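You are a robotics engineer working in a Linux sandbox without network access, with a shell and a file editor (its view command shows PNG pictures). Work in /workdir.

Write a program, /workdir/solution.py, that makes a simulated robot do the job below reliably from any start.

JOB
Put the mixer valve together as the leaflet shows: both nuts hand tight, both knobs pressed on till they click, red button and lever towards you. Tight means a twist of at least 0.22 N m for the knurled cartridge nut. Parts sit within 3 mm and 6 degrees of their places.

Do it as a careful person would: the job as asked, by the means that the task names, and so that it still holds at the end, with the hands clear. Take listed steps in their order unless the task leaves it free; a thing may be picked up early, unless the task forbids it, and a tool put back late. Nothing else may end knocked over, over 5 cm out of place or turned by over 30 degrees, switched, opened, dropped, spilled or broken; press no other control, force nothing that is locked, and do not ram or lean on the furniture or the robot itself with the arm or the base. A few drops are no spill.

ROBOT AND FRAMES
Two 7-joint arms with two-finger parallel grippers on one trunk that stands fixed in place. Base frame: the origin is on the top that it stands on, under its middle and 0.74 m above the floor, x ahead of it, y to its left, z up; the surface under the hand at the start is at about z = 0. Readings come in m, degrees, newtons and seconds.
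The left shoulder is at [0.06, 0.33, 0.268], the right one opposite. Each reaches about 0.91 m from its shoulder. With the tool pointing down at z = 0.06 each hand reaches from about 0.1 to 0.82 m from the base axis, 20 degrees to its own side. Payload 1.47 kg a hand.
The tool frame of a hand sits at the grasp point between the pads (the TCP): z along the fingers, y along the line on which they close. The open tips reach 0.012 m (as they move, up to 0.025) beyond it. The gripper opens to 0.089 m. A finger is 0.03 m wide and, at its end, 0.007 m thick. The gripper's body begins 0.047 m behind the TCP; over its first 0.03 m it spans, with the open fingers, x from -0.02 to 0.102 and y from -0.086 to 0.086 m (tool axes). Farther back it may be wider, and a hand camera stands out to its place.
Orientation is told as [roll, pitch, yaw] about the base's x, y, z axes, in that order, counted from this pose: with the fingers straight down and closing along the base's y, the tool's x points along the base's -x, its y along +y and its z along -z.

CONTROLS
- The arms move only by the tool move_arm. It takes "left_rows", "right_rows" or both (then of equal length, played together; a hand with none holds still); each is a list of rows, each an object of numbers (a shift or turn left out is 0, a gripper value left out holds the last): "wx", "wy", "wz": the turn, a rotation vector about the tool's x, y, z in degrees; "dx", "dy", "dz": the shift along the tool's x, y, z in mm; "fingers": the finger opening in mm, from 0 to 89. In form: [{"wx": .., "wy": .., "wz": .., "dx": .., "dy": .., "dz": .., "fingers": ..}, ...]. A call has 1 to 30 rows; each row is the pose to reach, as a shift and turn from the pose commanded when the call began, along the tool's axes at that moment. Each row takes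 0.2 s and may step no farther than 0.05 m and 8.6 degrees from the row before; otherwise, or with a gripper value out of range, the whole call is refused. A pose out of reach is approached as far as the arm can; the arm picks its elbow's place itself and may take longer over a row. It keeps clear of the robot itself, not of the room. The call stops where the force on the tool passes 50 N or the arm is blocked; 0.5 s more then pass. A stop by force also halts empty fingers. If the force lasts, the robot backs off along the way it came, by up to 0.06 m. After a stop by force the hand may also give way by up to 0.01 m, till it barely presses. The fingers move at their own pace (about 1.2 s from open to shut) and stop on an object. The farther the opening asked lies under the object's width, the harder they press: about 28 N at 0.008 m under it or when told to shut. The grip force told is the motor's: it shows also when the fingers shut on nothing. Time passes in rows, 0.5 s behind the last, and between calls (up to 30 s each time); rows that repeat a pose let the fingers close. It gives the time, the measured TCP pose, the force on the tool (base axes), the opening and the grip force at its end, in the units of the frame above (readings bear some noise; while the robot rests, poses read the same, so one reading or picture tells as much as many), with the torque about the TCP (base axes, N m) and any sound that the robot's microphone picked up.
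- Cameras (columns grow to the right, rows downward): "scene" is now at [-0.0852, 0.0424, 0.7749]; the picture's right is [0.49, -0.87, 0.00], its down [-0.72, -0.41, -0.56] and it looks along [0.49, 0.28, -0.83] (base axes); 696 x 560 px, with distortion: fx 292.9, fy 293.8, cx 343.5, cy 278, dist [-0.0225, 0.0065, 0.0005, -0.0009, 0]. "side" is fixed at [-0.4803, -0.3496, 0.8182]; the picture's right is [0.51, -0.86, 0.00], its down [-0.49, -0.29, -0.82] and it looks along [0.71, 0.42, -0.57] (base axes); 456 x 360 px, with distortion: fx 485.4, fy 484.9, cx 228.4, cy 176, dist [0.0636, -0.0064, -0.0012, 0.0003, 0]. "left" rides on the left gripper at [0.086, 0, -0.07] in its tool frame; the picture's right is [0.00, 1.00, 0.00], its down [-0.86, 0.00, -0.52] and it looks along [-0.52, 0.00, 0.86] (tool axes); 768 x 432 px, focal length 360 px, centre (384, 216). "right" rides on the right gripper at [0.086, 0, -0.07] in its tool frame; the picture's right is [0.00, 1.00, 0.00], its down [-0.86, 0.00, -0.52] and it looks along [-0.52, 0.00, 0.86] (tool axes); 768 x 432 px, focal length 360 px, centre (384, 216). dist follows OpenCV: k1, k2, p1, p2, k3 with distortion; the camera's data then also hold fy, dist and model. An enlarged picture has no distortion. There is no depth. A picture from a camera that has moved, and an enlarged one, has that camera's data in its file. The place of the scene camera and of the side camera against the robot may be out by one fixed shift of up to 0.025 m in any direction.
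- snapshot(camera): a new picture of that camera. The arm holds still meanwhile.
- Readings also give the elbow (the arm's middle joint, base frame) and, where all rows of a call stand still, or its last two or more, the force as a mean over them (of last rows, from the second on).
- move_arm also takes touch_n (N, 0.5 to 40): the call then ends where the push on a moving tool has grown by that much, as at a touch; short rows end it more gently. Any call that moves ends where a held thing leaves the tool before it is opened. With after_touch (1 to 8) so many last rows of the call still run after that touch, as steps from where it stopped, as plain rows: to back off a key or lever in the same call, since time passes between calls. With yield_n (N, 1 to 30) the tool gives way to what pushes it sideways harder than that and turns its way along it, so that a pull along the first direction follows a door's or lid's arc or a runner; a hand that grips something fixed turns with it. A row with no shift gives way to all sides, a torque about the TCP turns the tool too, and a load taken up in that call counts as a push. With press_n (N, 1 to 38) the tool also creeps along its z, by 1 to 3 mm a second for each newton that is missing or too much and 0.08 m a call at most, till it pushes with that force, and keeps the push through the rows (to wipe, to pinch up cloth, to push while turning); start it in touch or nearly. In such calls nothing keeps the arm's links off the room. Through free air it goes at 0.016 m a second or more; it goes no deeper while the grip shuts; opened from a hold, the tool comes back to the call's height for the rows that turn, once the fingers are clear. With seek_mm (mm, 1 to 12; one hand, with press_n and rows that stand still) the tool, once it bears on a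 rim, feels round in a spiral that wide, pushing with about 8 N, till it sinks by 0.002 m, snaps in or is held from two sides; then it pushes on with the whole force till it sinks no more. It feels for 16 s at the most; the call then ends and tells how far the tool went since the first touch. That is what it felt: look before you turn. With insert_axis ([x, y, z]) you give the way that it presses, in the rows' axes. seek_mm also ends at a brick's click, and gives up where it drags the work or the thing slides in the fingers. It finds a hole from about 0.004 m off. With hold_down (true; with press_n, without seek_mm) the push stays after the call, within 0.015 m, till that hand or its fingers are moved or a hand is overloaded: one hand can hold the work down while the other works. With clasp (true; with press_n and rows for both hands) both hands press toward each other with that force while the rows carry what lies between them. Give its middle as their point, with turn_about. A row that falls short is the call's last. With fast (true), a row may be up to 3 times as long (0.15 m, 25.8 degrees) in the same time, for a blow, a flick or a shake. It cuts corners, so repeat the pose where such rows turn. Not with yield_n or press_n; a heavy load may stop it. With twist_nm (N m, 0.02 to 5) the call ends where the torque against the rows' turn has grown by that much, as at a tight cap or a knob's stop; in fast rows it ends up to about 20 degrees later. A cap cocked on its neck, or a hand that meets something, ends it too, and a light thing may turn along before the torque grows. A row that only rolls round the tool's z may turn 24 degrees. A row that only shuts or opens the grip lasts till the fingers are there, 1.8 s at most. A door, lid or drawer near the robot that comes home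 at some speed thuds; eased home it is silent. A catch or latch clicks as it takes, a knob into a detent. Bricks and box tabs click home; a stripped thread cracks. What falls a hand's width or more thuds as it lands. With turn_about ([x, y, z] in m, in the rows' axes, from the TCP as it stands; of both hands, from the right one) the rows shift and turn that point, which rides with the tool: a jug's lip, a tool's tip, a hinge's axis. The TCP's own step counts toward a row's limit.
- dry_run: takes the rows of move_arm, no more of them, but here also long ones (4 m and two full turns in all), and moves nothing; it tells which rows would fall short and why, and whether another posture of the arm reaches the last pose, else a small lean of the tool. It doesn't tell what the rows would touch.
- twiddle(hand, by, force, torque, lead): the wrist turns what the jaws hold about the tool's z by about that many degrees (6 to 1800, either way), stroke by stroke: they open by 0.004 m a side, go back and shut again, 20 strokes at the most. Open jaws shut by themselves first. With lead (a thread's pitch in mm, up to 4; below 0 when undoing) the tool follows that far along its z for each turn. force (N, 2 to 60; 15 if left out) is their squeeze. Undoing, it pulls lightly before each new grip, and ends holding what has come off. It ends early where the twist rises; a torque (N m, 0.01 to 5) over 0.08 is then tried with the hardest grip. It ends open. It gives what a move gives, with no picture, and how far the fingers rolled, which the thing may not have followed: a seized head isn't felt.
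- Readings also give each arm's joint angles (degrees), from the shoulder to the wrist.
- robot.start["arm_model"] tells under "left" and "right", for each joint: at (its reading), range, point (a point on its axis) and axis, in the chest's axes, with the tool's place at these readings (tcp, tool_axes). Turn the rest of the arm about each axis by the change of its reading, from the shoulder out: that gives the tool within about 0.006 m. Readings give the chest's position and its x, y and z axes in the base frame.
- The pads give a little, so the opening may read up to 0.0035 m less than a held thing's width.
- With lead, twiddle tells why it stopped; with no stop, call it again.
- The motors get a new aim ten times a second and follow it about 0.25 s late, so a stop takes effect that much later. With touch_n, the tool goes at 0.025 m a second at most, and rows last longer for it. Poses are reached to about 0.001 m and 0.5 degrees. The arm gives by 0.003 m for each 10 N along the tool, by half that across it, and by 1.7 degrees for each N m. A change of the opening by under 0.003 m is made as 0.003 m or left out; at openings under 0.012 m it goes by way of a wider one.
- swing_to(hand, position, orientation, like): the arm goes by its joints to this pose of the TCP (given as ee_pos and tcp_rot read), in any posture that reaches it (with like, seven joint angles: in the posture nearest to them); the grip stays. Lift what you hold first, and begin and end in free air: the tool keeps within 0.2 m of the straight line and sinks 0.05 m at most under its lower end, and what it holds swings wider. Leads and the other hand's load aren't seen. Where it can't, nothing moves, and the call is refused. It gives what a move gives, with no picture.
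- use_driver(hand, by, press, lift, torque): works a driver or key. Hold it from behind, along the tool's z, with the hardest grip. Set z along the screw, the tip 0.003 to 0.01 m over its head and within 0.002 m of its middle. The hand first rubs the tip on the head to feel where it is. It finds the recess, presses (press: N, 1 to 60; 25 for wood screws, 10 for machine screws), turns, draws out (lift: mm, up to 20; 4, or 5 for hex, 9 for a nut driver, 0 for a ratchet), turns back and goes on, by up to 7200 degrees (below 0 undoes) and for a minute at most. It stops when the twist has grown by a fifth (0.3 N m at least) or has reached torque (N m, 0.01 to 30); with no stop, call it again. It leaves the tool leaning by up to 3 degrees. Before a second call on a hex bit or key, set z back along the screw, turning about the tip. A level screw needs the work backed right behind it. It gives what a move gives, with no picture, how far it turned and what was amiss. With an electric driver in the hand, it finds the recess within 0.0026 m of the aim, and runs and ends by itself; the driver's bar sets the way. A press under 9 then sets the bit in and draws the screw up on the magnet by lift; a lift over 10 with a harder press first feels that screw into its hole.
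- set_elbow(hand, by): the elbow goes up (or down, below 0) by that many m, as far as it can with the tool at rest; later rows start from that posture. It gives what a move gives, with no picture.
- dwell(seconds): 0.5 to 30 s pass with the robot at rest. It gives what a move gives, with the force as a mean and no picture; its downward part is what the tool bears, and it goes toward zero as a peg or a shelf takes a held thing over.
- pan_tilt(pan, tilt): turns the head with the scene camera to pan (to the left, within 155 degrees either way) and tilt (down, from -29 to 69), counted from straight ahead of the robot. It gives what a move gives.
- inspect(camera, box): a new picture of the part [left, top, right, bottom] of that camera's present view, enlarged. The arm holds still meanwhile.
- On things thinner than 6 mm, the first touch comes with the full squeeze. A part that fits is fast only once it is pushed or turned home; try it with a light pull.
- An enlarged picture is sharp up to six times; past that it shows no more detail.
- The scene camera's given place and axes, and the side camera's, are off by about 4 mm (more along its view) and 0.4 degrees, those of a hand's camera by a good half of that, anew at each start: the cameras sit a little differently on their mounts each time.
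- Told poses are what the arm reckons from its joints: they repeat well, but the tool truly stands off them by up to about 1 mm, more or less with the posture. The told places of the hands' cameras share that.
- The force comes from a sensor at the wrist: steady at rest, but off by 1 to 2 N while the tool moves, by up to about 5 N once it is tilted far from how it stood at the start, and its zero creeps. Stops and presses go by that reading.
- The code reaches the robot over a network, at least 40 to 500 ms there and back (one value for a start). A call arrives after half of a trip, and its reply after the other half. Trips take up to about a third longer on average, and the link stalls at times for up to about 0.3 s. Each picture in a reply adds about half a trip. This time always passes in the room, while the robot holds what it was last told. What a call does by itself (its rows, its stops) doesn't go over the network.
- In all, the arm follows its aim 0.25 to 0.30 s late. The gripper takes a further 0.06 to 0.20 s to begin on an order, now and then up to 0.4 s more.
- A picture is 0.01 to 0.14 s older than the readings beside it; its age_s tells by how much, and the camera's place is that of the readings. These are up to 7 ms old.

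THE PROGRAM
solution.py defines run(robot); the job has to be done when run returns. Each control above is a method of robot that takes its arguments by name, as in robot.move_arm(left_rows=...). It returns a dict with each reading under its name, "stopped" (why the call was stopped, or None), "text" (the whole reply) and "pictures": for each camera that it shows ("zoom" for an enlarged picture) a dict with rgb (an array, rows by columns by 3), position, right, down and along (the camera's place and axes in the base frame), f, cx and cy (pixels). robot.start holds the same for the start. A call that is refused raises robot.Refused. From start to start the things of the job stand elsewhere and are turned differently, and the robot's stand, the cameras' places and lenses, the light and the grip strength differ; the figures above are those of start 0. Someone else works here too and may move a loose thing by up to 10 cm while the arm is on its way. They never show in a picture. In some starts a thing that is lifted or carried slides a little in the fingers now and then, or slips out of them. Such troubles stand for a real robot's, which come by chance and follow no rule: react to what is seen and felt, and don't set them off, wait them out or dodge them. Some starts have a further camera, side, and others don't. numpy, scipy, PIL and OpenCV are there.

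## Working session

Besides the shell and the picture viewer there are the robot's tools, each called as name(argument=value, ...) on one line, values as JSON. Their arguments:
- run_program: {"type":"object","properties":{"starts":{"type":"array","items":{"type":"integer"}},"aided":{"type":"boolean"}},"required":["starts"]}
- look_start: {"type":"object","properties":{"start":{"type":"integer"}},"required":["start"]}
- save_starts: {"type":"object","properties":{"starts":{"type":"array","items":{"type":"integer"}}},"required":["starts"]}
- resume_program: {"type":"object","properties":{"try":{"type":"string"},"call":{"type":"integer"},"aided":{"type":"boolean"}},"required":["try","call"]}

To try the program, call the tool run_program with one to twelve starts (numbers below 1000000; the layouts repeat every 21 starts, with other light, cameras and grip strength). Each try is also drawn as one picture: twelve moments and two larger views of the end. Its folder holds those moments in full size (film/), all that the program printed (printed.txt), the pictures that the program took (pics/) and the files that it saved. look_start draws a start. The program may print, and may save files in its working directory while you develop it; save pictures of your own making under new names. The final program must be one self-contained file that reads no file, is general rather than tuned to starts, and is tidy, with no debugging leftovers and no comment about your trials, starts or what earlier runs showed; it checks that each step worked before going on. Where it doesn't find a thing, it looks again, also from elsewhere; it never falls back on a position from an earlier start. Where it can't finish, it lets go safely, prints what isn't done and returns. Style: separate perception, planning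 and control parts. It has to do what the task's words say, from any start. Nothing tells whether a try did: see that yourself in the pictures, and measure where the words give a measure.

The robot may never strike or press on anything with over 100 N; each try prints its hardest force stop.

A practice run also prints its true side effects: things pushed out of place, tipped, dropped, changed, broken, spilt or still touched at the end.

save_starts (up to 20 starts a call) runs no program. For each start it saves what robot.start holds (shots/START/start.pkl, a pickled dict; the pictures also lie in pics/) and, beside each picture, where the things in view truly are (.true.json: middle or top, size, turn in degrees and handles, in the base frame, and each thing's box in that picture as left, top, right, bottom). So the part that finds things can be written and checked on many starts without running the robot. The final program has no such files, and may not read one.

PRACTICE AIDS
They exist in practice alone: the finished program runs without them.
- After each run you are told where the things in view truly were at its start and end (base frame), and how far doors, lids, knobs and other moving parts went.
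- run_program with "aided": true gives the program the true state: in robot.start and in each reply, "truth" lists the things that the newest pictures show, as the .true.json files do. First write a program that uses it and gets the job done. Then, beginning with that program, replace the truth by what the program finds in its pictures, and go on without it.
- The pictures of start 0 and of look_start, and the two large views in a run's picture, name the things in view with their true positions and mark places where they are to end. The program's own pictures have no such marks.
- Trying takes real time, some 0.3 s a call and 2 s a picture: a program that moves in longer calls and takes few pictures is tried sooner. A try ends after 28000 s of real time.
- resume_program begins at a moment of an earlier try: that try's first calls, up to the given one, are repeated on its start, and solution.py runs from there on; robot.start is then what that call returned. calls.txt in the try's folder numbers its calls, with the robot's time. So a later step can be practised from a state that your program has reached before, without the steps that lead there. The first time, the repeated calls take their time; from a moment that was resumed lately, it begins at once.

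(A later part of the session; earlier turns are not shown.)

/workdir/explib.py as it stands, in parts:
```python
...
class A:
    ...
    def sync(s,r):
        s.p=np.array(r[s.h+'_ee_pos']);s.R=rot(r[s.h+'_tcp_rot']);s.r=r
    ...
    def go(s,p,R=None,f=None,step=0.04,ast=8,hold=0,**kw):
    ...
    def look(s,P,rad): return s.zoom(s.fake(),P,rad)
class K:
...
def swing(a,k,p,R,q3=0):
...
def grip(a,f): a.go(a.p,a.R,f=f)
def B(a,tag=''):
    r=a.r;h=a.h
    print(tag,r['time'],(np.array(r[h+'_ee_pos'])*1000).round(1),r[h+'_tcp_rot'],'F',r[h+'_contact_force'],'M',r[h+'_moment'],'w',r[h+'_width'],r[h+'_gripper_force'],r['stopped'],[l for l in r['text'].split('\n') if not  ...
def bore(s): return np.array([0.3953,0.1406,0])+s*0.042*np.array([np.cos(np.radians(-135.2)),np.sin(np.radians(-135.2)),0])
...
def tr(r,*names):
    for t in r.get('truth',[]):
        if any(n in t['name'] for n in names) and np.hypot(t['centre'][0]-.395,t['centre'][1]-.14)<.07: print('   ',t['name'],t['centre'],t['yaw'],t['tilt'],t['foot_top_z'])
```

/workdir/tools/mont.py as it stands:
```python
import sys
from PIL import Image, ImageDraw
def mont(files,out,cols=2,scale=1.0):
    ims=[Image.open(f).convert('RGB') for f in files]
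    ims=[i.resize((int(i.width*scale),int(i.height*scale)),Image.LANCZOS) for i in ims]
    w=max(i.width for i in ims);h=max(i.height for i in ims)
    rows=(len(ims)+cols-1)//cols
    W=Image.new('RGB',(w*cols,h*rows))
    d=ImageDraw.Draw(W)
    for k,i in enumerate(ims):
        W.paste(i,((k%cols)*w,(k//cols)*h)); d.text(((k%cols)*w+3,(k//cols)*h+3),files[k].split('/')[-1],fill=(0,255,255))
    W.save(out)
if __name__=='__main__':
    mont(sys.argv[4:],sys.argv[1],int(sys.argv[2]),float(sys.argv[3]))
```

resume_program(try="009_start0", call=122, aided=true)

```text
start 0: the program ran to its end; ended at 277 s after 29 calls; force stops 0; side effects: none; picture: runs/010_start0/film.png
truly, at the start (base frame, m): white thermostatic cartridge middle [0.178, -0.085, 0.031], turned 144.0 degrees; chrome sleeve middle [0.485, 0.102, 0.023], turned -135.0 degrees; blue flow cartridge middle [0.705, 0.399, 0.031], turned 117.0 degrees; chrome sleeve middle [0.241, -0.106, 0.023], turned -159.0 degrees; red stop ring middle [0.605, 0.391, 0.005], turned -111.0 degrees; chrome face plate middle [0.355, 0.444, 0.005], turned -26.0 degrees; knurled cartridge nut middle [0.545, 0.307, 0.008], turned -95.0 degrees; temperature knob middle [0.51, 0.475, 0.015], turned 154.0 degrees; knurled cartridge nut middle [0.134, 0.019, 0.008], turned 37.0 degrees; lever knob middle [0.237, 0.354, 0.015], turned -168.0 degrees; leaflet middle [0.563, -0.05, 0.133], turned -127.0 degrees
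truly, at the end (base frame, m): white thermostatic cartridge middle [0.425, 0.171, 0.079], turned 99.0 degrees; chrome sleeve middle [0.485, 0.102, 0.023], turned -135.0 degrees; blue flow cartridge middle [0.366, 0.111, 0.079], turned 117.0 degrees; chrome sleeve middle [0.241, -0.106, 0.023], turned -159.0 degrees; red stop ring middle [0.605, 0.391, 0.005], turned -111.0 degrees; chrome face plate middle [0.355, 0.444, 0.005], turned -26.0 degrees; knurled cartridge nut middle [0.366, 0.112, 0.074], turned -109.0 degrees; temperature knob middle [0.51, 0.475, 0.015], turned 154.0 degrees; knurled cartridge nut middle [0.426, 0.171, 0.074], turned 0.0 degrees; lever knob middle [0.237, 0.354, 0.015], turned -168.0 degrees; leaflet middle [0.563, -0.05, 0.133], turned -127.0 degrees
, -0.1, -10.2] F [0.2, 1.7, 0.2] M [-0.07, -0.1, 0.02] w 0.0348 28.2 None []
turn 3 -113.0 253.4 [425.7 170.8 100.4] [0.0, -0.1, -12.1] F [0.8, 1.7, 0.1] M [-0.02, -0.03, -0.31] w 0.0348 27.5 stopped in row 2 (right hand): the torque grew by the amount asked; the commanded pose is now the measured one []
    knurled cartridge nut [0.366, 0.112, 0.074] -109.0 0 [0.066, 0.082]
    knurled cartridge nut [0.426, 0.171, 0.074] 2.0 0 [0.066, 0.082]
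grip 258.3 [425.8 170.8 100.8] [0.1, 0.0, 84.8] F [0.2, -0.2, 0.2] M [0.05, 0.03, 0.02] w 0.0355 27.9 None []
turn 2 -165.5 259.3 [425.8 170.7 100.6] [0.3, 0.0, 74.6] F [0.5, 0.2, 0.8] M [-0.01, 0.03, -0.08] w 0.0348 27.6 stopped in row 3 (right hand): the torque grew by the amount asked; the commanded pose is now the measured one []
    knurled cartridge nut [0.366, 0.112, 0.074] -109.0 0 [0.066, 0.082]
    knurled cartridge nut [0.426, 0.171, 0.074] 0.0 0 [0.066, 0.082]
grip 263.4 [425.7 170.8 100.6] [0.2, 0.0, 84.5] F [-0.1, 0.1, 0.1] M [-0.01, -0.04, 0.0] w 0.0355 26.9 None []
turn 4 -163.0 264.4 [425.7 170.8 100.6] [0.1, 0.0, 72.3] F [0.1, 0.1, 0.0] M [0.03, 0.07, -0.01] w 0.0352 26.1 stopped in row 3 (right hand): the torque grew by the amount asked; the commanded pose is now the measured one []
    knurled cartridge nut [0.366, 0.112, 0.074] -109.0 0 [0.066, 0.082]
    knurled cartridge nut [0.426, 0.171, 0.074] 0.0 0 [0.066, 0.082]
grip 267.9 [425.7 170.7 100.7] [0.1, -0.1, 84.8] F [0.1, 0.1, 0.1] M [-0.03, 0.0, 0.01] w 0.0355 27.7 None []
turn 3 -163.2 268.9 [425.7 171.  100.7] [0.1, -0.2, 72.5] F [0.0, 0.6, 0.2] M [0.02, -0.02, -0.01] w 0.0352 28.1 stopped in row 2 (right hand): the torque grew by the amount asked; the commanded pose is now the measured one []
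    knurled cartridge nut [0.366, 0.112, 0.074] -109.0 0 [0.066, 0.082]
    knurled cartridge nut [0.426, 0.171, 0.074] 0.0 0 [0.066, 0.082]
grip 272.8 [425.6 171.  100.4] [0.1, -0.1, 84.8] F [0.2, 0.0, 0.2] M [0.01, -0.02, 0.01] w 0.0355 27.1 None []
turn 2 -174.7 273.6 [425.6 171.1 100.4] [0.1, -0.1, 84.1] F [-0.3, 0.5, 0.0] M [-0.01, 0.01, -0.35] w 0.0355 27.1 stopped in row 2 (right hand): the torque grew by the amount asked; the commanded pose is now the measured one []
    knurled cartridge nut [0.366, 0.112, 0.074] -109.0 0 [0.066, 0.082]
    knurled cartridge nut [0.426, 0.171, 0.074] 0.0 0 [0.066, 0.082]
    knurled cartridge nut [0.366, 0.112, 0.074] -109.0 0 [0.066, 0.082]
    knurled cartridge nut [0.426, 0.171, 0.074] 0.0 0 [0.066, 0.082]
```

```bash
cd /workdir; R=$(ls -d runs/* | tail -1); grep -v 0.366 $R/printed.txt | cut -c1-150 | head -18; tail -1 $R/calls.txt
```

```text
at 251.3 [425.4 170.   99.9] [-0.1, 0.0, -10.2] F [-0.1, 0.2, 0.1] M [-0.03, -0.02, 0.01] w 0.0481 0.1 None []
grip 252.5 [425.5 170.9 100.4] [0.1, -0.1, -10.2] F [0.2, 1.7, 0.2] M [-0.07, -0.1, 0.02] w 0.0348 28.2 None []
turn 3 -113.0 253.4 [425.7 170.8 100.4] [0.0, -0.1, -12.1] F [0.8, 1.7, 0.1] M [-0.02, -0.03, -0.31] w 0.0348 27.5 stopped in row 2 (right hand): the 
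    knurled cartridge nut [0.426, 0.171, 0.074] 2.0 0 [0.066, 0.082]
grip 258.3 [425.8 170.8 100.8] [0.1, 0.0, 84.8] F [0.2, -0.2, 0.2] M [0.05, 0.03, 0.02] w 0.0355 27.9 None []
turn 2 -165.5 259.3 [425.8 170.7 100.6] [0.3, 0.0, 74.6] F [0.5, 0.2, 0.8] M [-0.01, 0.03, -0.08] w 0.0348 27.6 stopped in row 3 (right hand): the tor
    knurled cartridge nut [0.426, 0.171, 0.074] 0.0 0 [0.066, 0.082]
grip 263.4 [425.7 170.8 100.6] [0.2, 0.0, 84.5] F [-0.1, 0.1, 0.1] M [-0.01, -0.04, 0.0] w 0.0355 26.9 None []
turn 4 -163.0 264.4 [425.7 170.8 100.6] [0.1, 0.0, 72.3] F [0.1, 0.1, 0.0] M [0.03, 0.07, -0.01] w 0.0352 26.1 stopped in row 3 (right hand): the torq
    knurled cartridge nut [0.426, 0.171, 0.074] 0.0 0 [0.066, 0.082]
grip 267.9 [425.7 170.7 100.7] [0.1, -0.1, 84.8] F [0.1, 0.1, 0.1] M [-0.03, 0.0, 0.01] w 0.0355 27.7 None []
turn 3 -163.2 268.9 [425.7 171.  100.7] [0.1, -0.2, 72.5] F [0.0, 0.6, 0.2] M [0.02, -0.02, -0.01] w 0.0352 28.1 stopped in row 2 (right hand): the to
    knurled cartridge nut [0.426, 0.171, 0.074] 0.0 0 [0.066, 0.082]
grip 272.8 [425.6 171.  100.4] [0.1, -0.1, 84.8] F [0.2, 0.0, 0.2] M [0.01, -0.02, 0.01] w 0.0355 27.1 None []
turn 2 -174.7 273.6 [425.6 171.1 100.4] [0.1, -0.1, 84.1] F [-0.3, 0.5, 0.0] M [-0.01, 0.01, -0.35] w 0.0355 27.1 stopped in row 2 (right hand): the t
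    knurled cartridge nut [0.426, 0.171, 0.074] 0.0 0 [0.066, 0.082]
    knurled cartridge nut [0.426, 0.171, 0.074] 0.0 0 [0.066, 0.082]
151 276.9 s dwell
```

```bash
cd /workdir; cat > solution.py <<'E'
import sys,os,time
sys.path.insert(0,'/workdir')
import numpy as np,pickle
from explib import *
np.set_printoptions(precision=1,suppress=True,linewidth=200)
def run(robot):
    s0=pickle.load(open('/workdir/shots/0/start.pkl','rb'))
    L=A(robot,'left');Rr=A(robot,'right');KL=K(s0,'left');KR=K(s0,'right')
    swing(Rr,KR,[0.2,-0.15,0.3],0)
    def pp(a,k,name,c,yaw,zg,w,b,yaw2,zh,zend,press=0,rad=.032,dz=.02):
        c=np.r_[c,0];zt=zh+.01
        swing(a,k,c+Z*zt,yaw);a.go(c+Z*(zg+.05),f=w);a.go(c+Z*zg,touch_n=8,hold=1);B(a,name+' down')
        grip(a,0);B(a,'grip');a.go(c+Z*zt);a.look(a.p-Z*dz,rad)
        swing(a,k,b+Z*zt,yaw2);a.go(b+Z*zh,hold=1);a.look(a.p-Z*.04,.04)
        a.go(b+Z*(zend-.004),touch_n=4);B(a,'ins')
        if press:
            a.go(a.p,hold=8,press_n=press);a.sync(a.r);B(a,'press')
        a.look(a.p-Z*dz,.04)
        grip(a,w);a.go(b+Z*.19);tr(a.look(b+Z*.09,.035),name)
    bh=bore(-1)+[0,.0003,0];bc=bore(1)+[0,.0003,0]
    pp(L,KL,'ring',[.6051,.3905],-135,.026,44,bh,-135,.145,.108)
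    pp(L,KL,'sleeve',[.485,.102],-135,.05,56,bh,-135,.168,.098,dz=.015)
    swing(L,KL,[.4,.4,.22],-135)
    pp(Rr,KR,'sleeve',[.241,-.106],-135,.05,56,bc,-135,.168,.098,dz=.015)
    swing(Rr,KR,[0.2,-0.15,0.3],0)
    pp(L,KL,'plate',[.3553,.4437],-26.6-180,.0225,76,(bh+bc)/2,-135.1-180,.14,.09,rad=.06)
    pp(L,KL,'temperature',[.5087,.4727],154-90,.034,60,bh,-135+90,.152,.125,press=25,dz=.015) if False else None
    pp(L,KL,'temperature',[.5087,.4727],-116,.034,60,bh,-45,.152,.125,press=25,dz=.015)
    L.r=robot.dwell(seconds=.5)
E
```

```text
(no output)
```

resume_program(try="010_start0", call=151, aided=true)

```text
start 0: the program ran to its end; ended at 386 s after 75 calls; force stops 0; side effects: none; picture: runs/011_start0/film.png
truly, at the start (base frame, m): white thermostatic cartridge middle [0.178, -0.085, 0.031], turned 144.0 degrees; chrome sleeve middle [0.485, 0.102, 0.023], turned -135.0 degrees; blue flow cartridge middle [0.705, 0.399, 0.031], turned 117.0 degrees; chrome sleeve middle [0.241, -0.106, 0.023], turned -159.0 degrees; red stop ring middle [0.605, 0.391, 0.005], turned -111.0 degrees; chrome face plate middle [0.355, 0.444, 0.005], turned -26.0 degrees; knurled cartridge nut middle [0.545, 0.307, 0.008], turned -95.0 degrees; temperature knob middle [0.51, 0.475, 0.015], turned 154.0 degrees; knurled cartridge nut middle [0.134, 0.019, 0.008], turned 37.0 degrees; lever knob middle [0.237, 0.354, 0.015], turned -168.0 degrees; leaflet middle [0.563, -0.05, 0.133], turned -127.0 degrees
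truly, at the end (base frame, m): white thermostatic cartridge middle [0.425, 0.171, 0.079], turned 99.0 degrees; chrome sleeve middle [0.426, 0.17, 0.071], turned -135.0 degrees; blue flow cartridge middle [0.366, 0.111, 0.079], turned 117.0 degrees; chrome sleeve middle [0.366, 0.111, 0.071], turned -159.0 degrees; red stop ring middle [0.425, 0.171, 0.086], turned -112.0 degrees; chrome face plate middle [0.395, 0.142, 0.073], turned -135.0 degrees; knurled cartridge nut middle [0.366, 0.112, 0.074], turned -109.0 degrees; temperature knob middle [0.424, 0.172, 0.11], turned -133.0 degrees; knurled cartridge nut middle [0.426, 0.171, 0.074], turned 1.0 degrees; lever knob middle [0.237, 0.354, 0.015], turned -168.0 degrees; leaflet middle [0.563, -0.05, 0.133], turned -127.0 degrees
ot []
    red stop ring [0.425, 0.171, 0.086] -112.0 0 [0.082, 0.091]
sleeve down 304.6 [484.5 101.9  49.9] [0.2, 0.0, -135.2] F [0.2, 0.0, 0.1] M [0.01, 0.03, 0.02] w 0.0555 0.1 None []
grip 306.6 [484.6 101.8  50.2] [0.2, 0.0, -135.2] F [0.2, 0.0, 0.0] M [0.01, 0.01, 0.02] w 0.0425 26.6 None []
ins 315.0 [425.7 170.3  98.4] [0.1, 0.0, -134.8] F [0.2, 0.5, 0.7] M [0.01, 0.02, 0.01] w 0.0425 26.9 stopped in row 2 (left hand): the force on the tool changed by as much as was asked; the commanded pose now lies on the row's line, as far along as the tool got []
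    chrome sleeve [0.425, 0.171, 0.071] -135.0 0 [0.048, 0.093]
sleeve down 327.3 [ 241. -106.   50.] [-0.1, -0.2, -134.8] F [-0.2, -0.1, 0.3] M [0.01, -0.03, 0.01] w 0.0555 0.0 None []
grip 329.2 [ 241.  -106.    50.2] [-0.1, -0.1, -134.8] F [-0.2, -0.2, 0.6] M [0.02, -0.04, 0.01] w 0.0422 27.2 None []
ins 337.4 [366. 111.  98.] [0.0, 0.1, -134.8] F [0.3, 0.1, 0.6] M [0.04, 0.0, 0.01] w 0.0422 27.0 stopped in row 2 (right hand): the force on the tool changed by as much as was asked; the commanded pose now lies on the row's line, as far along as the tool got []
    chrome sleeve [0.425, 0.171, 0.071] -135.0 0 [0.048, 0.093]
    chrome sleeve [0.366, 0.111, 0.071] -159.0 0 [0.048, 0.093]
plate down 349.7 [355.4 444.   22.3] [0.1, 0.2, 153.3] F [0.2, 0.0, 0.0] M [0.01, 0.01, 0.0] w 0.0762 0.0 None []
grip 351.6 [355.4 444.   22.4] [0.1, 0.2, 153.3] F [0.0, -0.1, 1.9] M [0.11, 0.29, 0.05] w 0.0559 27.9 None []
ins 359.3 [395.  141.   90.6] [-0.1, 0.0, 44.9] F [0.0, 0.0, 0.5] M [0.15, -0.08, 0.04] w 0.0559 27.2 stopped in row 2 (left hand): the force on the tool changed by as much as was asked; the commanded pose now lies on the row's line, as far along as the tool got []
    chrome face plate [0.395, 0.142, 0.073] -135.0 0 [0.068, 0.077]
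temperature down 369.7 [508.7 473.   34.3] [0.0, 0.1, -116.0] F [0.2, -0.2, 0.1] M [0.03, 0.01, 0.02] w 0.0596 0.1 None []
grip 371.6 [508.8 473.   34.5] [0.1, 0.1, -116.0] F [0.2, 0.0, 0.0] M [0.0, 0.03, 0.02] w 0.0414 27.3 None []
ins 379.1 [424.9 170.5 129.7] [-0.2, 0.0, -45.1] F [0.0, 0.0, 0.8] M [0.04, 0.07, 0.01] w 0.0414 27.3 stopped in row 1 (left hand): the force on the tool changed by as much as was asked; the commanded pose now lies on the row's line, as far along as the tool got []
press 381.4 [427.5 167.9 116.4] [-0.3, -0.4, -45.2] F [-6.1, 0.8, 21.9] M [-0.02, 0.3, -0.02] w 0.0414 26.6 None []
    temperature knob [0.424, 0.172, 0.11] -133.0 0 [0.095, 0.126]
```

```bash
cd /workdir; R=$(ls -d runs/* | tail -1); cat $R/printed.txt | sed 's/stopped in row.*\[/[/' | cut -c1-250 | head -12; tail -1 $R/calls.txt; python3 tools/mont.py /tmp/a.png 4 0.62 $(ls $R/pics/*.png | grep -v /000_ )
```

```text
ring down 287.5 [605.  390.8  25.7] [0.2, 0.0, -135.2] F [0.2, 0.2, -0.1] M [-0.02, 0.0, 0.01] w 0.0444 0.0 None []
grip 288.9 [605.  390.8  25.8] [0.2, 0.0, -135.2] F [0.2, 0.2, 0.2] M [-0.03, 0.02, 0.01] w 0.0296 27.8 None []
ins 295.6 [425.1 170.5 107.6] [0.2, 0.0, -135.2] F [0.1, 0.1, 0.6] M [0.0, 0.01, 0.02] w 0.0296 28.2 []
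    red stop ring [0.425, 0.171, 0.086] -112.0 0 [0.082, 0.091]
sleeve down 304.6 [484.5 101.9  49.9] [0.2, 0.0, -135.2] F [0.2, 0.0, 0.1] M [0.01, 0.03, 0.02] w 0.0555 0.1 None []
grip 306.6 [484.6 101.8  50.2] [0.2, 0.0, -135.2] F [0.2, 0.0, 0.0] M [0.01, 0.01, 0.02] w 0.0425 26.6 None []
ins 315.0 [425.7 170.3  98.4] [0.1, 0.0, -134.8] F [0.2, 0.5, 0.7] M [0.01, 0.02, 0.01] w 0.0425 26.9 []
    chrome sleeve [0.425, 0.171, 0.071] -135.0 0 [0.048, 0.093]
sleeve down 327.3 [ 241. -106.   50.] [-0.1, -0.2, -134.8] F [-0.2, -0.1, 0.3] M [0.01, -0.03, 0.01] w 0.0555 0.0 None []
grip 329.2 [ 241.  -106.    50.2] [-0.1, -0.1, -134.8] F [-0.2, -0.2, 0.6] M [0.02, -0.04, 0.01] w 0.0422 27.2 None []
ins 337.4 [366. 111.  98.] [0.0, 0.1, -134.8] F [0.3, 0.1, 0.6] M [0.04, 0.0, 0.01] w 0.0422 27.0 []
    chrome sleeve [0.425, 0.171, 0.071] -135.0 0 [0.048, 0.093]
226 385.8 s dwell
```

View /tmp/a.png

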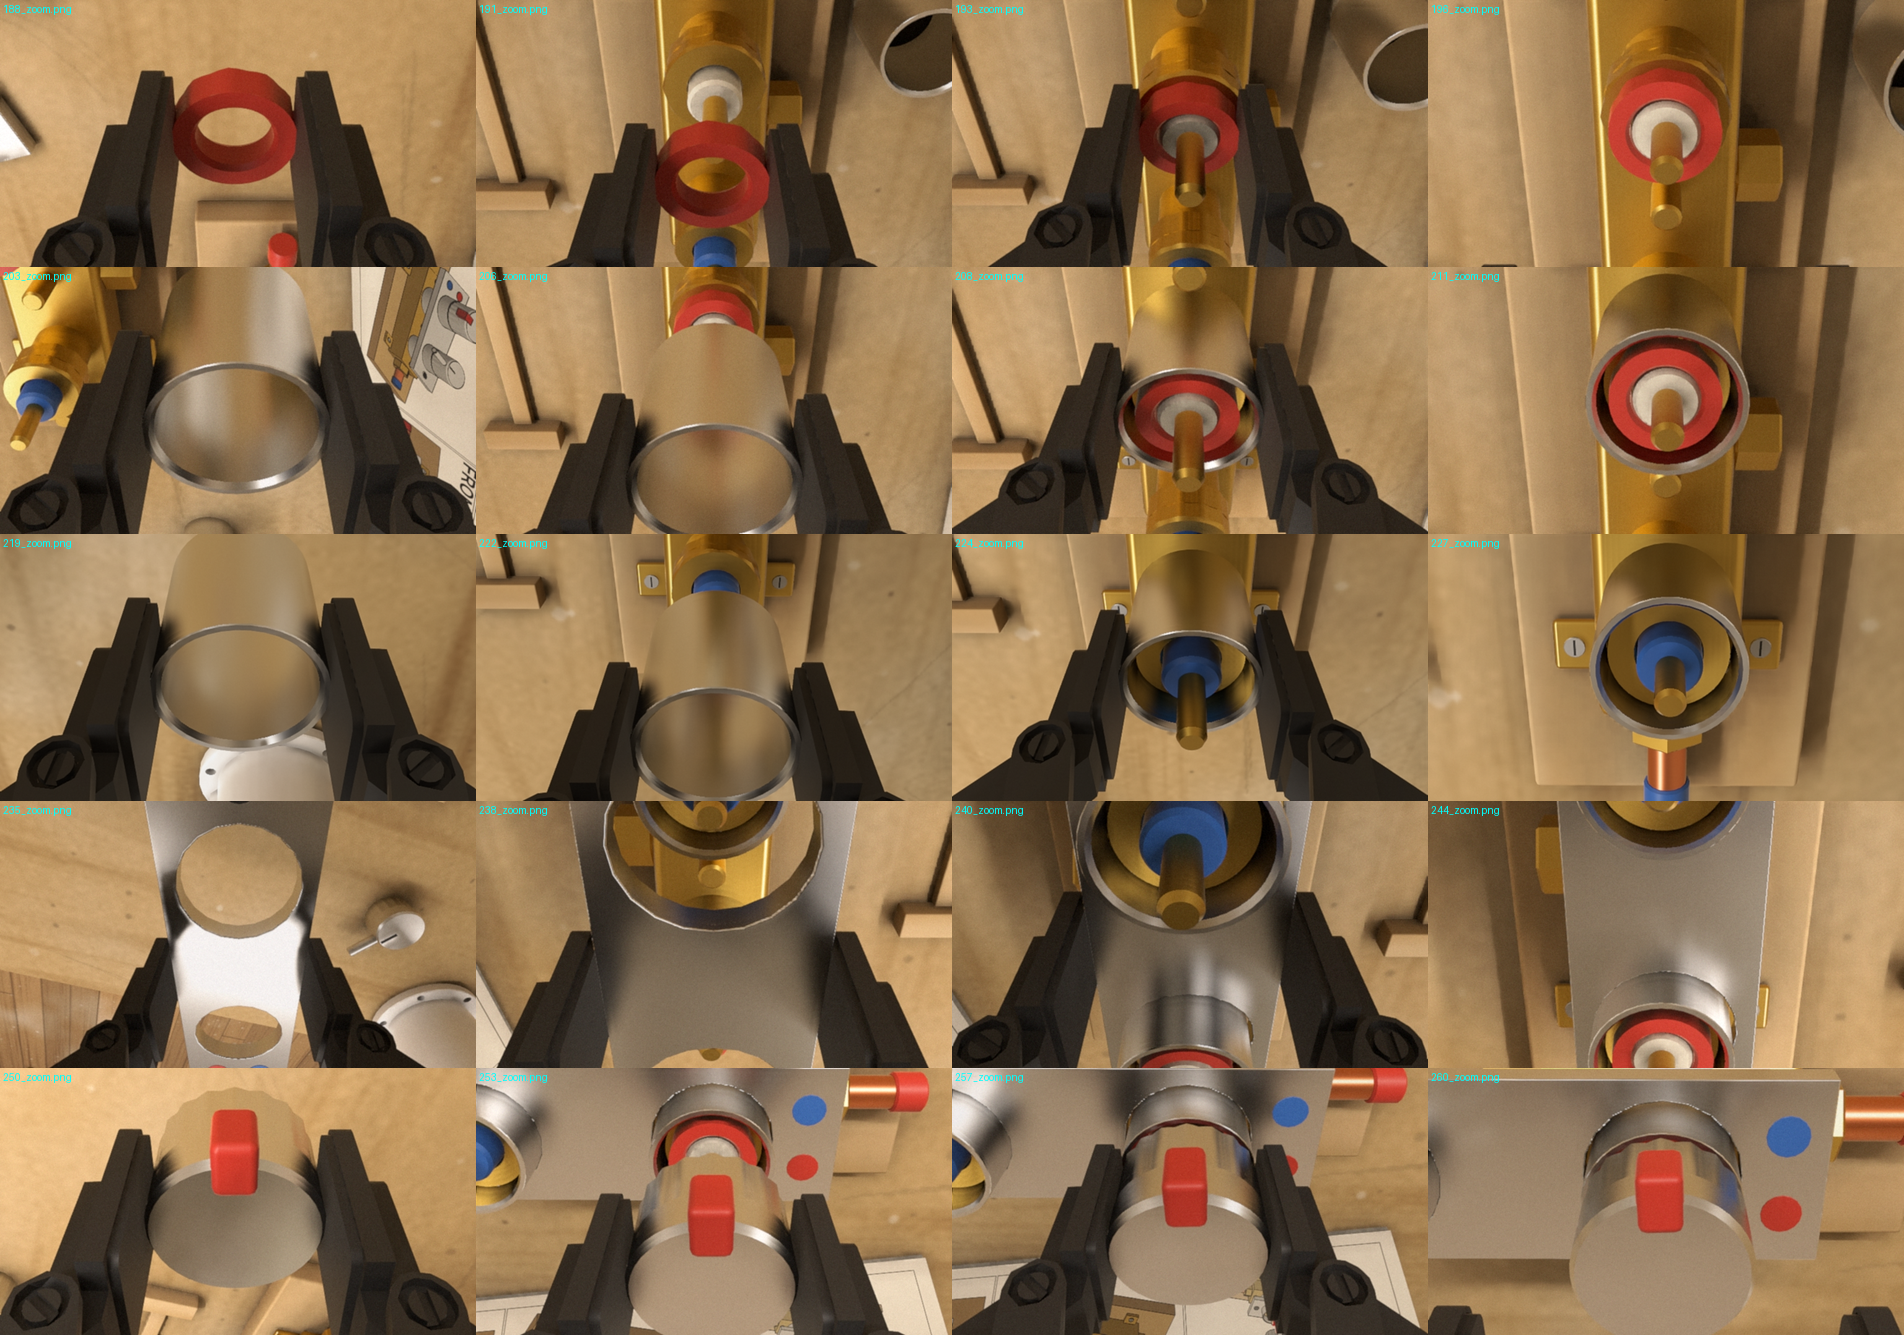

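```bash
cd /workdir && ls -la && ls runs shots tools && cat explib.py && cat tools/meas.py
```

```text
total 64
drwxr-xr-x  8 agent agent  4096 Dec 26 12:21 .
drwxr-xr-x 22 root  root   4096 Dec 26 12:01 ..
drwxr-xr-x  2 agent agent  4096 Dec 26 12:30 __pycache__
-rw-r--r--  1 agent agent  5311 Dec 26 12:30 explib.py
drwxr-xr-x  2 agent agent  4096 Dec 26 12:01 pics
drwxr-xr-x 12 agent agent  4096 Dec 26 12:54 runs
drwxr-xr-x 22 agent agent  4096 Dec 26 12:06 shots
-rw-r--r--  1 agent agent  1566 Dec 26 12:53 solution.py
drwxr-xr-x  3 agent agent  4096 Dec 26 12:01 start0
drwxr-xr-x  2 agent agent  4096 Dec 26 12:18 tools
-rw-r--r--  1 agent agent 19950 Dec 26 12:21 valves.pkl
runs:
002_start0
003_start0
004_start0
005_start0
006_start0
007_start0
008_start0
009_start0
010_start0
011_start0

shots:
0
1
10
11
12
13
14
15
16
17
18
19
2
3
4
5
6
7
8
9

tools:
meas.py
mont.py
import numpy as np, time, pickle, os
from scipy.spatial.transform import Rotation as Ro
R0=np.diag([-1.,1,-1])
def rot(rpy): return Ro.from_euler('xyz',rpy,degrees=True).as_matrix()@R0
class A:
    def __init__(s,robot,hand):
        s.robot=robot;s.h=hand;s.sync(robot.start)
    def sync(s,r):
        s.p=np.array(r[s.h+'_ee_pos']);s.R=rot(r[s.h+'_tcp_rot']);s.r=r
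    def rows(s,p,R,f=None,step=0.04,ast=8,hold=0):
        d=s.R.T@(np.array(p)-s.p)*1000;w=np.degrees(Ro.from_matrix(s.R.T@R).as_rotvec())
        n=int(max(1,np.ceil(np.linalg.norm(d)/1000/step),np.ceil(np.linalg.norm(w)/ast)))
        rows=[]
        for k in list(range(1,n+1))+[n]*hold:
            a=k/n
            row=dict(zip(('dx','dy','dz','wx','wy','wz'),map(float,np.r_[d*a,w*a])))
            if f is not None: row['fingers']=f
            rows.append(row)
        return rows
    def go(s,p,R=None,f=None,step=0.04,ast=8,hold=0,**kw):
        if R is None:R=s.R
        elif np.ndim(R)==0:R=rot([0,0,R])
        elif np.ndim(R)==1:R=rot(R)
        rows=s.rows(p,R,f,step,ast,hold)
        t=time.time()
        r=s.robot.move_arm(**{s.h+'_rows':rows},**kw)
        s.r=r
        if r['stopped'] or np.linalg.norm(np.array(r[s.h+'_ee_pos'])-p)>0.012 or Ro.from_matrix(rot(r[s.h+'_tcp_rot']).T@R).magnitude()>0.05: s.sync(r)
        else: s.p=np.array(p,float);s.R=R
        s.dt=time.time()-t
        return r
    def brief(s,tag=''):
        r=s.r;h=s.h
        print(tag,r['time'],r[h+'_ee_pos'],r[h+'_tcp_rot'],'F',r[h+'_contact_force'],'M',r[h+'_moment'],'w',r[h+'_width'],r[h+'_gripper_force'],r['stopped'],[l for l in r['text'].split('\n') if not l.startswith(('left','right','chest','head','time'))])
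    def zoom(s,pic,P,rad):
        v=np.array(P)-pic['position'];z=v@pic['along'];u=pic['cx']+pic['f']*(v@pic['right'])/z;w=pic['cy']+pic['f']*(v@pic['down'])/z
        hh=max(36,pic['f']*rad/z);ww=hh*768/432
        hh=min(hh,216);ww=min(ww,384)
        u=np.clip(u,ww,768-ww);w=np.clip(w,hh,432-hh)
        return s.robot.inspect(camera=s.h,box=[int(u-ww),int(w-hh),int(u+ww),int(w+hh)])
    def pic(s):
        return s.robot.snapshot(camera=s.h)['pictures'][s.h]
    def fake(s):
        p=np.array(s.r[s.h+'_ee_pos']);R=rot(s.r[s.h+'_tcp_rot'])
        return dict(position=p+R@[0.086,0,-0.07],right=R@[0,1,0],down=R@[-0.856,0,-0.517],along=R@[-0.517,0,0.856],f=360,cx=384,cy=216)
    def look(s,P,rad): return s.zoom(s.fake(),P,rad)
class K:
    def __init__(s,start,hand):
        m=start['arm_model'][hand];s.at=np.array(m['at']);s.pt=np.array(m['point'])+start['chest position'];s.ax=np.array(m['axis']);s.ax/=np.linalg.norm(s.ax,axis=1)[:,None]
        s.T=np.eye(4);s.T[:3,:3]=np.array(m['tool_axes']).T;s.T[:3,3]=np.array(m['tcp'])+start['chest position'];s.sg=1 if hand=='right' else -1
    def fk(s,q):
        M=np.eye(4);P=[];Ax=[]
        for i in range(7):
            P.append(M[:3,:3]@s.pt[i]+M[:3,3]);Ax.append(M[:3,:3]@s.ax[i])
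            J=np.eye(4);J[:3,:3]=Ro.from_rotvec(s.ax[i]*np.radians(q[i]-s.at[i])).as_matrix();J[:3,3]=s.pt[i]-J[:3,:3]@s.pt[i];M=M@J
        return M@s.T,np.array(P),np.array(Ax)
    def ik(s,p,R,q3=0):
        az=np.degrees(np.arctan2(p[1]-s.pt[0][1],p[0]-s.pt[0][0]));yaw=np.degrees(np.arctan2(-R[1,0],-R[0,0]))
        q=np.array([s.sg*az-q3,0,q3,120,0,60,s.sg*((az-yaw)%360-180)])
        for _ in range(60):
            M,P,Ax=s.fk(q);e=np.r_[p-M[:3,3],.3*Ro.from_matrix(R@M[:3,:3].T).as_rotvec()]
            J=np.c_[np.cross(Ax,M[:3,3]-P),.3*Ax].T;J[:,2]=0
            q=q+np.clip(np.degrees(J.T@np.linalg.solve(J@J.T+1e-5*np.eye(6),e)),-15,15)
            if np.linalg.norm(e)<1e-5:break
        return q
def swing(a,k,p,R,q3=0):
    if np.ndim(R)==0:R=rot([0,0,R])
    q=k.ik(np.array(p),R,q3)
    try:
        r=a.robot.swing_to(hand=a.h,position=list(p),orientation=Ro.from_matrix(R@R0).as_euler('xyz',degrees=True).tolist(),like=q.tolist())
    except Exception as e:
        print('refused',q.round(),e);return
    a.r=r;a.p=np.array(p,float);a.R=R
    return q
def jb(a,tag=''):
    r=a.r;h=a.h
    print(tag,r['time'],r[h+'_ee_pos'],r[h+'_tcp_rot'],r[h+'_joint angles'],r['stopped'],[l for l in r['text'].split('\n') if not l.startswith(('left','right','chest','head','time'))])
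def fine(a,p,R=None,n=2):
    if R is not None and np.ndim(R)==0:R=rot([0,0,R])
    if R is None:R=a.R
    a.go(p,R,hold=1)
    for _ in range(n):
        pm=np.array(a.r[a.h+'_ee_pos']);Rm=rot(a.r[a.h+'_tcp_rot'])
        if np.linalg.norm(pm-p)<0.00015 and Ro.from_matrix(R@Rm.T).magnitude()<0.002:break
        a.go(a.p+np.array(p)-pm,R@Rm.T@a.R,hold=1)
def grip(a,f): a.go(a.p,a.R,f=f)
def B(a,tag=''):
    r=a.r;h=a.h
    print(tag,r['time'],(np.array(r[h+'_ee_pos'])*1000).round(1),r[h+'_tcp_rot'],'F',r[h+'_contact_force'],'M',r[h+'_moment'],'w',r[h+'_width'],r[h+'_gripper_force'],r['stopped'],[l for l in r['text'].split('\n') if not l.startswith(('left','right','chest','head','time','stopped'))])
def bore(s): return np.array([0.3953,0.1406,0])+s*0.042*np.array([np.cos(np.radians(-135.2)),np.sin(np.radians(-135.2)),0])
Z=np.array([0,0,1.])
def tr(r,*names):
    for t in r.get('truth',[]):
        if any(n in t['name'] for n in names) and np.hypot(t['centre'][0]-.395,t['centre'][1]-.14)<.07: print('   ',t['name'],t['centre'],t['yaw'],t['tilt'],t['foot_top_z'])
"""dev tool: fit geometric parameters to edges in several pictures"""
import json, numpy as np, cv2
from scipy.spatial.transform import Rotation as Ro
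from scipy.optimize import least_squares
np.set_printoptions(precision=2,suppress=True,linewidth=200)
def T(xyz=(0,0,0),rv=(0,0,0)):
    M=np.eye(4);M[:3,:3]=Ro.from_rotvec(np.radians(rv)).as_matrix();M[:3,3]=xyz;return M
def ap(M,P): return P@M[:3,:3].T+M[:3,3]
class V:
    def __init__(s,f):
        j=json.load(open(f.replace('.png','.json')));s.name=f
        s.rgb=cv2.imread(f)[:,:,::-1].copy();s.f=j['f'];s.fy=j.get('fy',s.f);s.c=np.array([j['cx'],j['cy']])
        R=np.array([j['right'],j['down'],j['along']]).T;u,_,v=np.linalg.svd(R)
        s.M=np.eye(4);s.M[:3,:3]=u@v;s.M[:3,3]=np.array(j['position'])*1000
        s.im=cv2.GaussianBlur(np.log(s.rgb.astype(np.float32)+20),(0,0),1.0)
        s.dist=j.get('dist')
    def proj(s,P,M=None):
        Q=ap(np.linalg.inv(s.M if M is None else M),P);return Q[:,:2]/Q[:,2:]*[s.f,s.fy]+s.c
    def hit(s,uv,z,M=None):
        M=s.M if M is None else M
        x=(np.array(uv,float)-s.c)/[s.f,s.fy]
        if s.dist: x=cv2.undistortPoints(x.reshape(1,1,2),np.eye(3),np.array(s.dist,float)).ravel()
        d=M[:3,:3]@np.r_[x,1];return M[:3,3]+d*(z-M[2,3])/d[2]
def circle(r,z,x=0,y=0,n=72):
    a=np.arange(n)*2*np.pi/n
    return np.c_[x+r*np.cos(a),y+r*np.sin(a),np.full(n,z)],np.c_[-np.sin(a),np.cos(a),0*a]
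def seg(a,b,n=12):
    a=np.array(a,float);b=np.array(b,float);t=(np.arange(n)+.5)/n
    return a+t[:,None]*(b-a),np.tile((b-a)/np.linalg.norm(b-a),(n,1))
def sil(r,z0,z1,eye,x=0,y=0,n=8):
    d=eye[:2]-[x,y];D=np.linalg.norm(d);a=np.arctan2(d[1],d[0]);b=np.arccos(min(r/D,1))
    o=[seg([x+r*np.cos(t),y+r*np.sin(t),z0],[x+r*np.cos(t),y+r*np.sin(t),z1],n) for t in (a+b,a-b)]
    return np.vstack([o[0][0],o[1][0]]),np.vstack([o[0][1],o[1][1]])
def visible(P,eye,solids,m=0.25):
    d=eye-P;d/=np.linalg.norm(d,axis=1)[:,None]
    Q=P[:,None]+d[:,None]*np.r_[np.arange(.5,10,.5),np.arange(10,70,1.)][None,:,None];hid=np.zeros(Q.shape[:2],bool)
    for s in solids:
        if s[0]=='t':
            _,ri,ro,z0,z1,x,y=s;r=np.hypot(Q[...,0]-x,Q[...,1]-y)
            hid|=(r<ro-m)&((r>ri+m)|(ri==0))&(Q[...,2]>z0+m)&(Q[...,2]<z1-m)
        else:
            hid|=((Q>np.array(s[1])+m)&(Q<np.array(s[2])-m)).all(-1)
    return ~hid.any(1)
def search(v,uv,nrm,w,thr=0.008):
    o=np.arange(-w-1,w+1.01,.5);tg=np.c_[-nrm[:,1],nrm[:,0]]
    pr=0
    for t in (-2,0,2):
        g=(uv[:,None]+o[None,:,None]*nrm[:,None]+t*tg[:,None]-.5).astype(np.float32)
        pr=pr+cv2.remap(v.im,g[...,0],g[...,1],cv2.INTER_LINEAR,borderMode=cv2.BORDER_REPLICATE)/3
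    g=np.linalg.norm(pr[:,2:]-pr[:,:-2],axis=2);o=o[1:-1]
    pk=(g[:,1:-1]>=g[:,2:])&(g[:,1:-1]>g[:,:-2])
    sc=pk*g[:,1:-1]*np.exp(-.5*(o[1:-1]/w*1.2)**2);k=sc.argmax(1)+1;i=np.arange(len(k))
    a,b,c=g[i,k-1],g[i,k],g[i,k+1];off=o[k]+.25*(a-c)/np.minimum(a-2*b+c,-1e-9)
    return off,np.where(sc.max(1)>0,b,0)
def fit(views,model,par,free,pose,ws=(12,8,5,3,3),prior={},verbose=True):
    """model(par,eye)->(dict name->(P,Tn), solids); pose(par,i)->(camera pose, part pose)"""
    par=dict(par)
    for w in ws:
        obs=[]
        for i,v in enumerate(views):
            C,M=pose(par,i);eye=ap(np.linalg.inv(M),C[:3,3][None])[0];E,S=model(par,eye)
            P=np.vstack([e[0] for e in E.values()]);Tn=np.vstack([e[1] for e in E.values()]);nm=np.concatenate([[k]*len(e[0]) for k,e in E.items()])
            uv=v.proj(ap(M,P),C);t=v.proj(ap(M,P+Tn*.1),C)-uv;t/=np.linalg.norm(t,axis=1)[:,None];n=np.c_[t[:,1],-t[:,0]]
            ok=visible(P,eye,S)&(uv>4).all(1)&(uv<np.array(v.rgb.shape[1::-1])-4).all(1)
            off,g=search(v,uv,n,w);good=ok&(g>0.012)
            obs.append((good,uv+off[:,None]*n,n,np.minimum(g/0.04,1),eye,nm,ok,uv))
        def res(x):
            p=dict(par);p.update(zip(free,x));out=[]
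            for i,(v,(ok,q,n,wt,eye,nm,_,_)) in enumerate(zip(views,obs)):
                C,M=pose(p,i);E,_=model(p,eye);P=np.vstack([e[0] for e in E.values()])
                out.append((((v.proj(ap(M,P),C)-q)*n).sum(1)*wt)[ok])
            out.append([(p[k]-m)/s for k,(m,s) in prior.items()])
            return np.concatenate(out)
        r=least_squares(res,[par[k] for k in free],loss='soft_l1' if w>4 else 'cauchy',f_scale=w/4,x_scale='jac',max_nfev=12)
        par.update(zip(free,r.x))
    if verbose: print('med res',np.median(abs(r.fun)),{k:round(float(par[k]),2) for k in free})
    return par,obs
def draw(views,obs,out,cols=2,scale=1):
    ims=[]
    for v,(good,q,n,wt,eye,nm,ok,uv) in zip(views,obs):
        im=v.rgb[:,:,::-1].copy()
        for a,g,o,b in zip(uv,good,ok,q):
            if o: cv2.circle(im,tuple(((a-.5)*16).astype(int)),16,(0,255,0) if g and np.linalg.norm(a-b)<1.5 else (255,0,255),-1,cv2.LINE_AA,4)
        ims.append(cv2.resize(im,None,fx=scale,fy=scale,interpolation=cv2.INTER_AREA))
    while len(ims)%cols: ims.append(ims[0]*0)
    cv2.imwrite(out,np.vstack([np.hstack(ims[i:i+cols]) for i in range(0,len(ims),cols)]))
```

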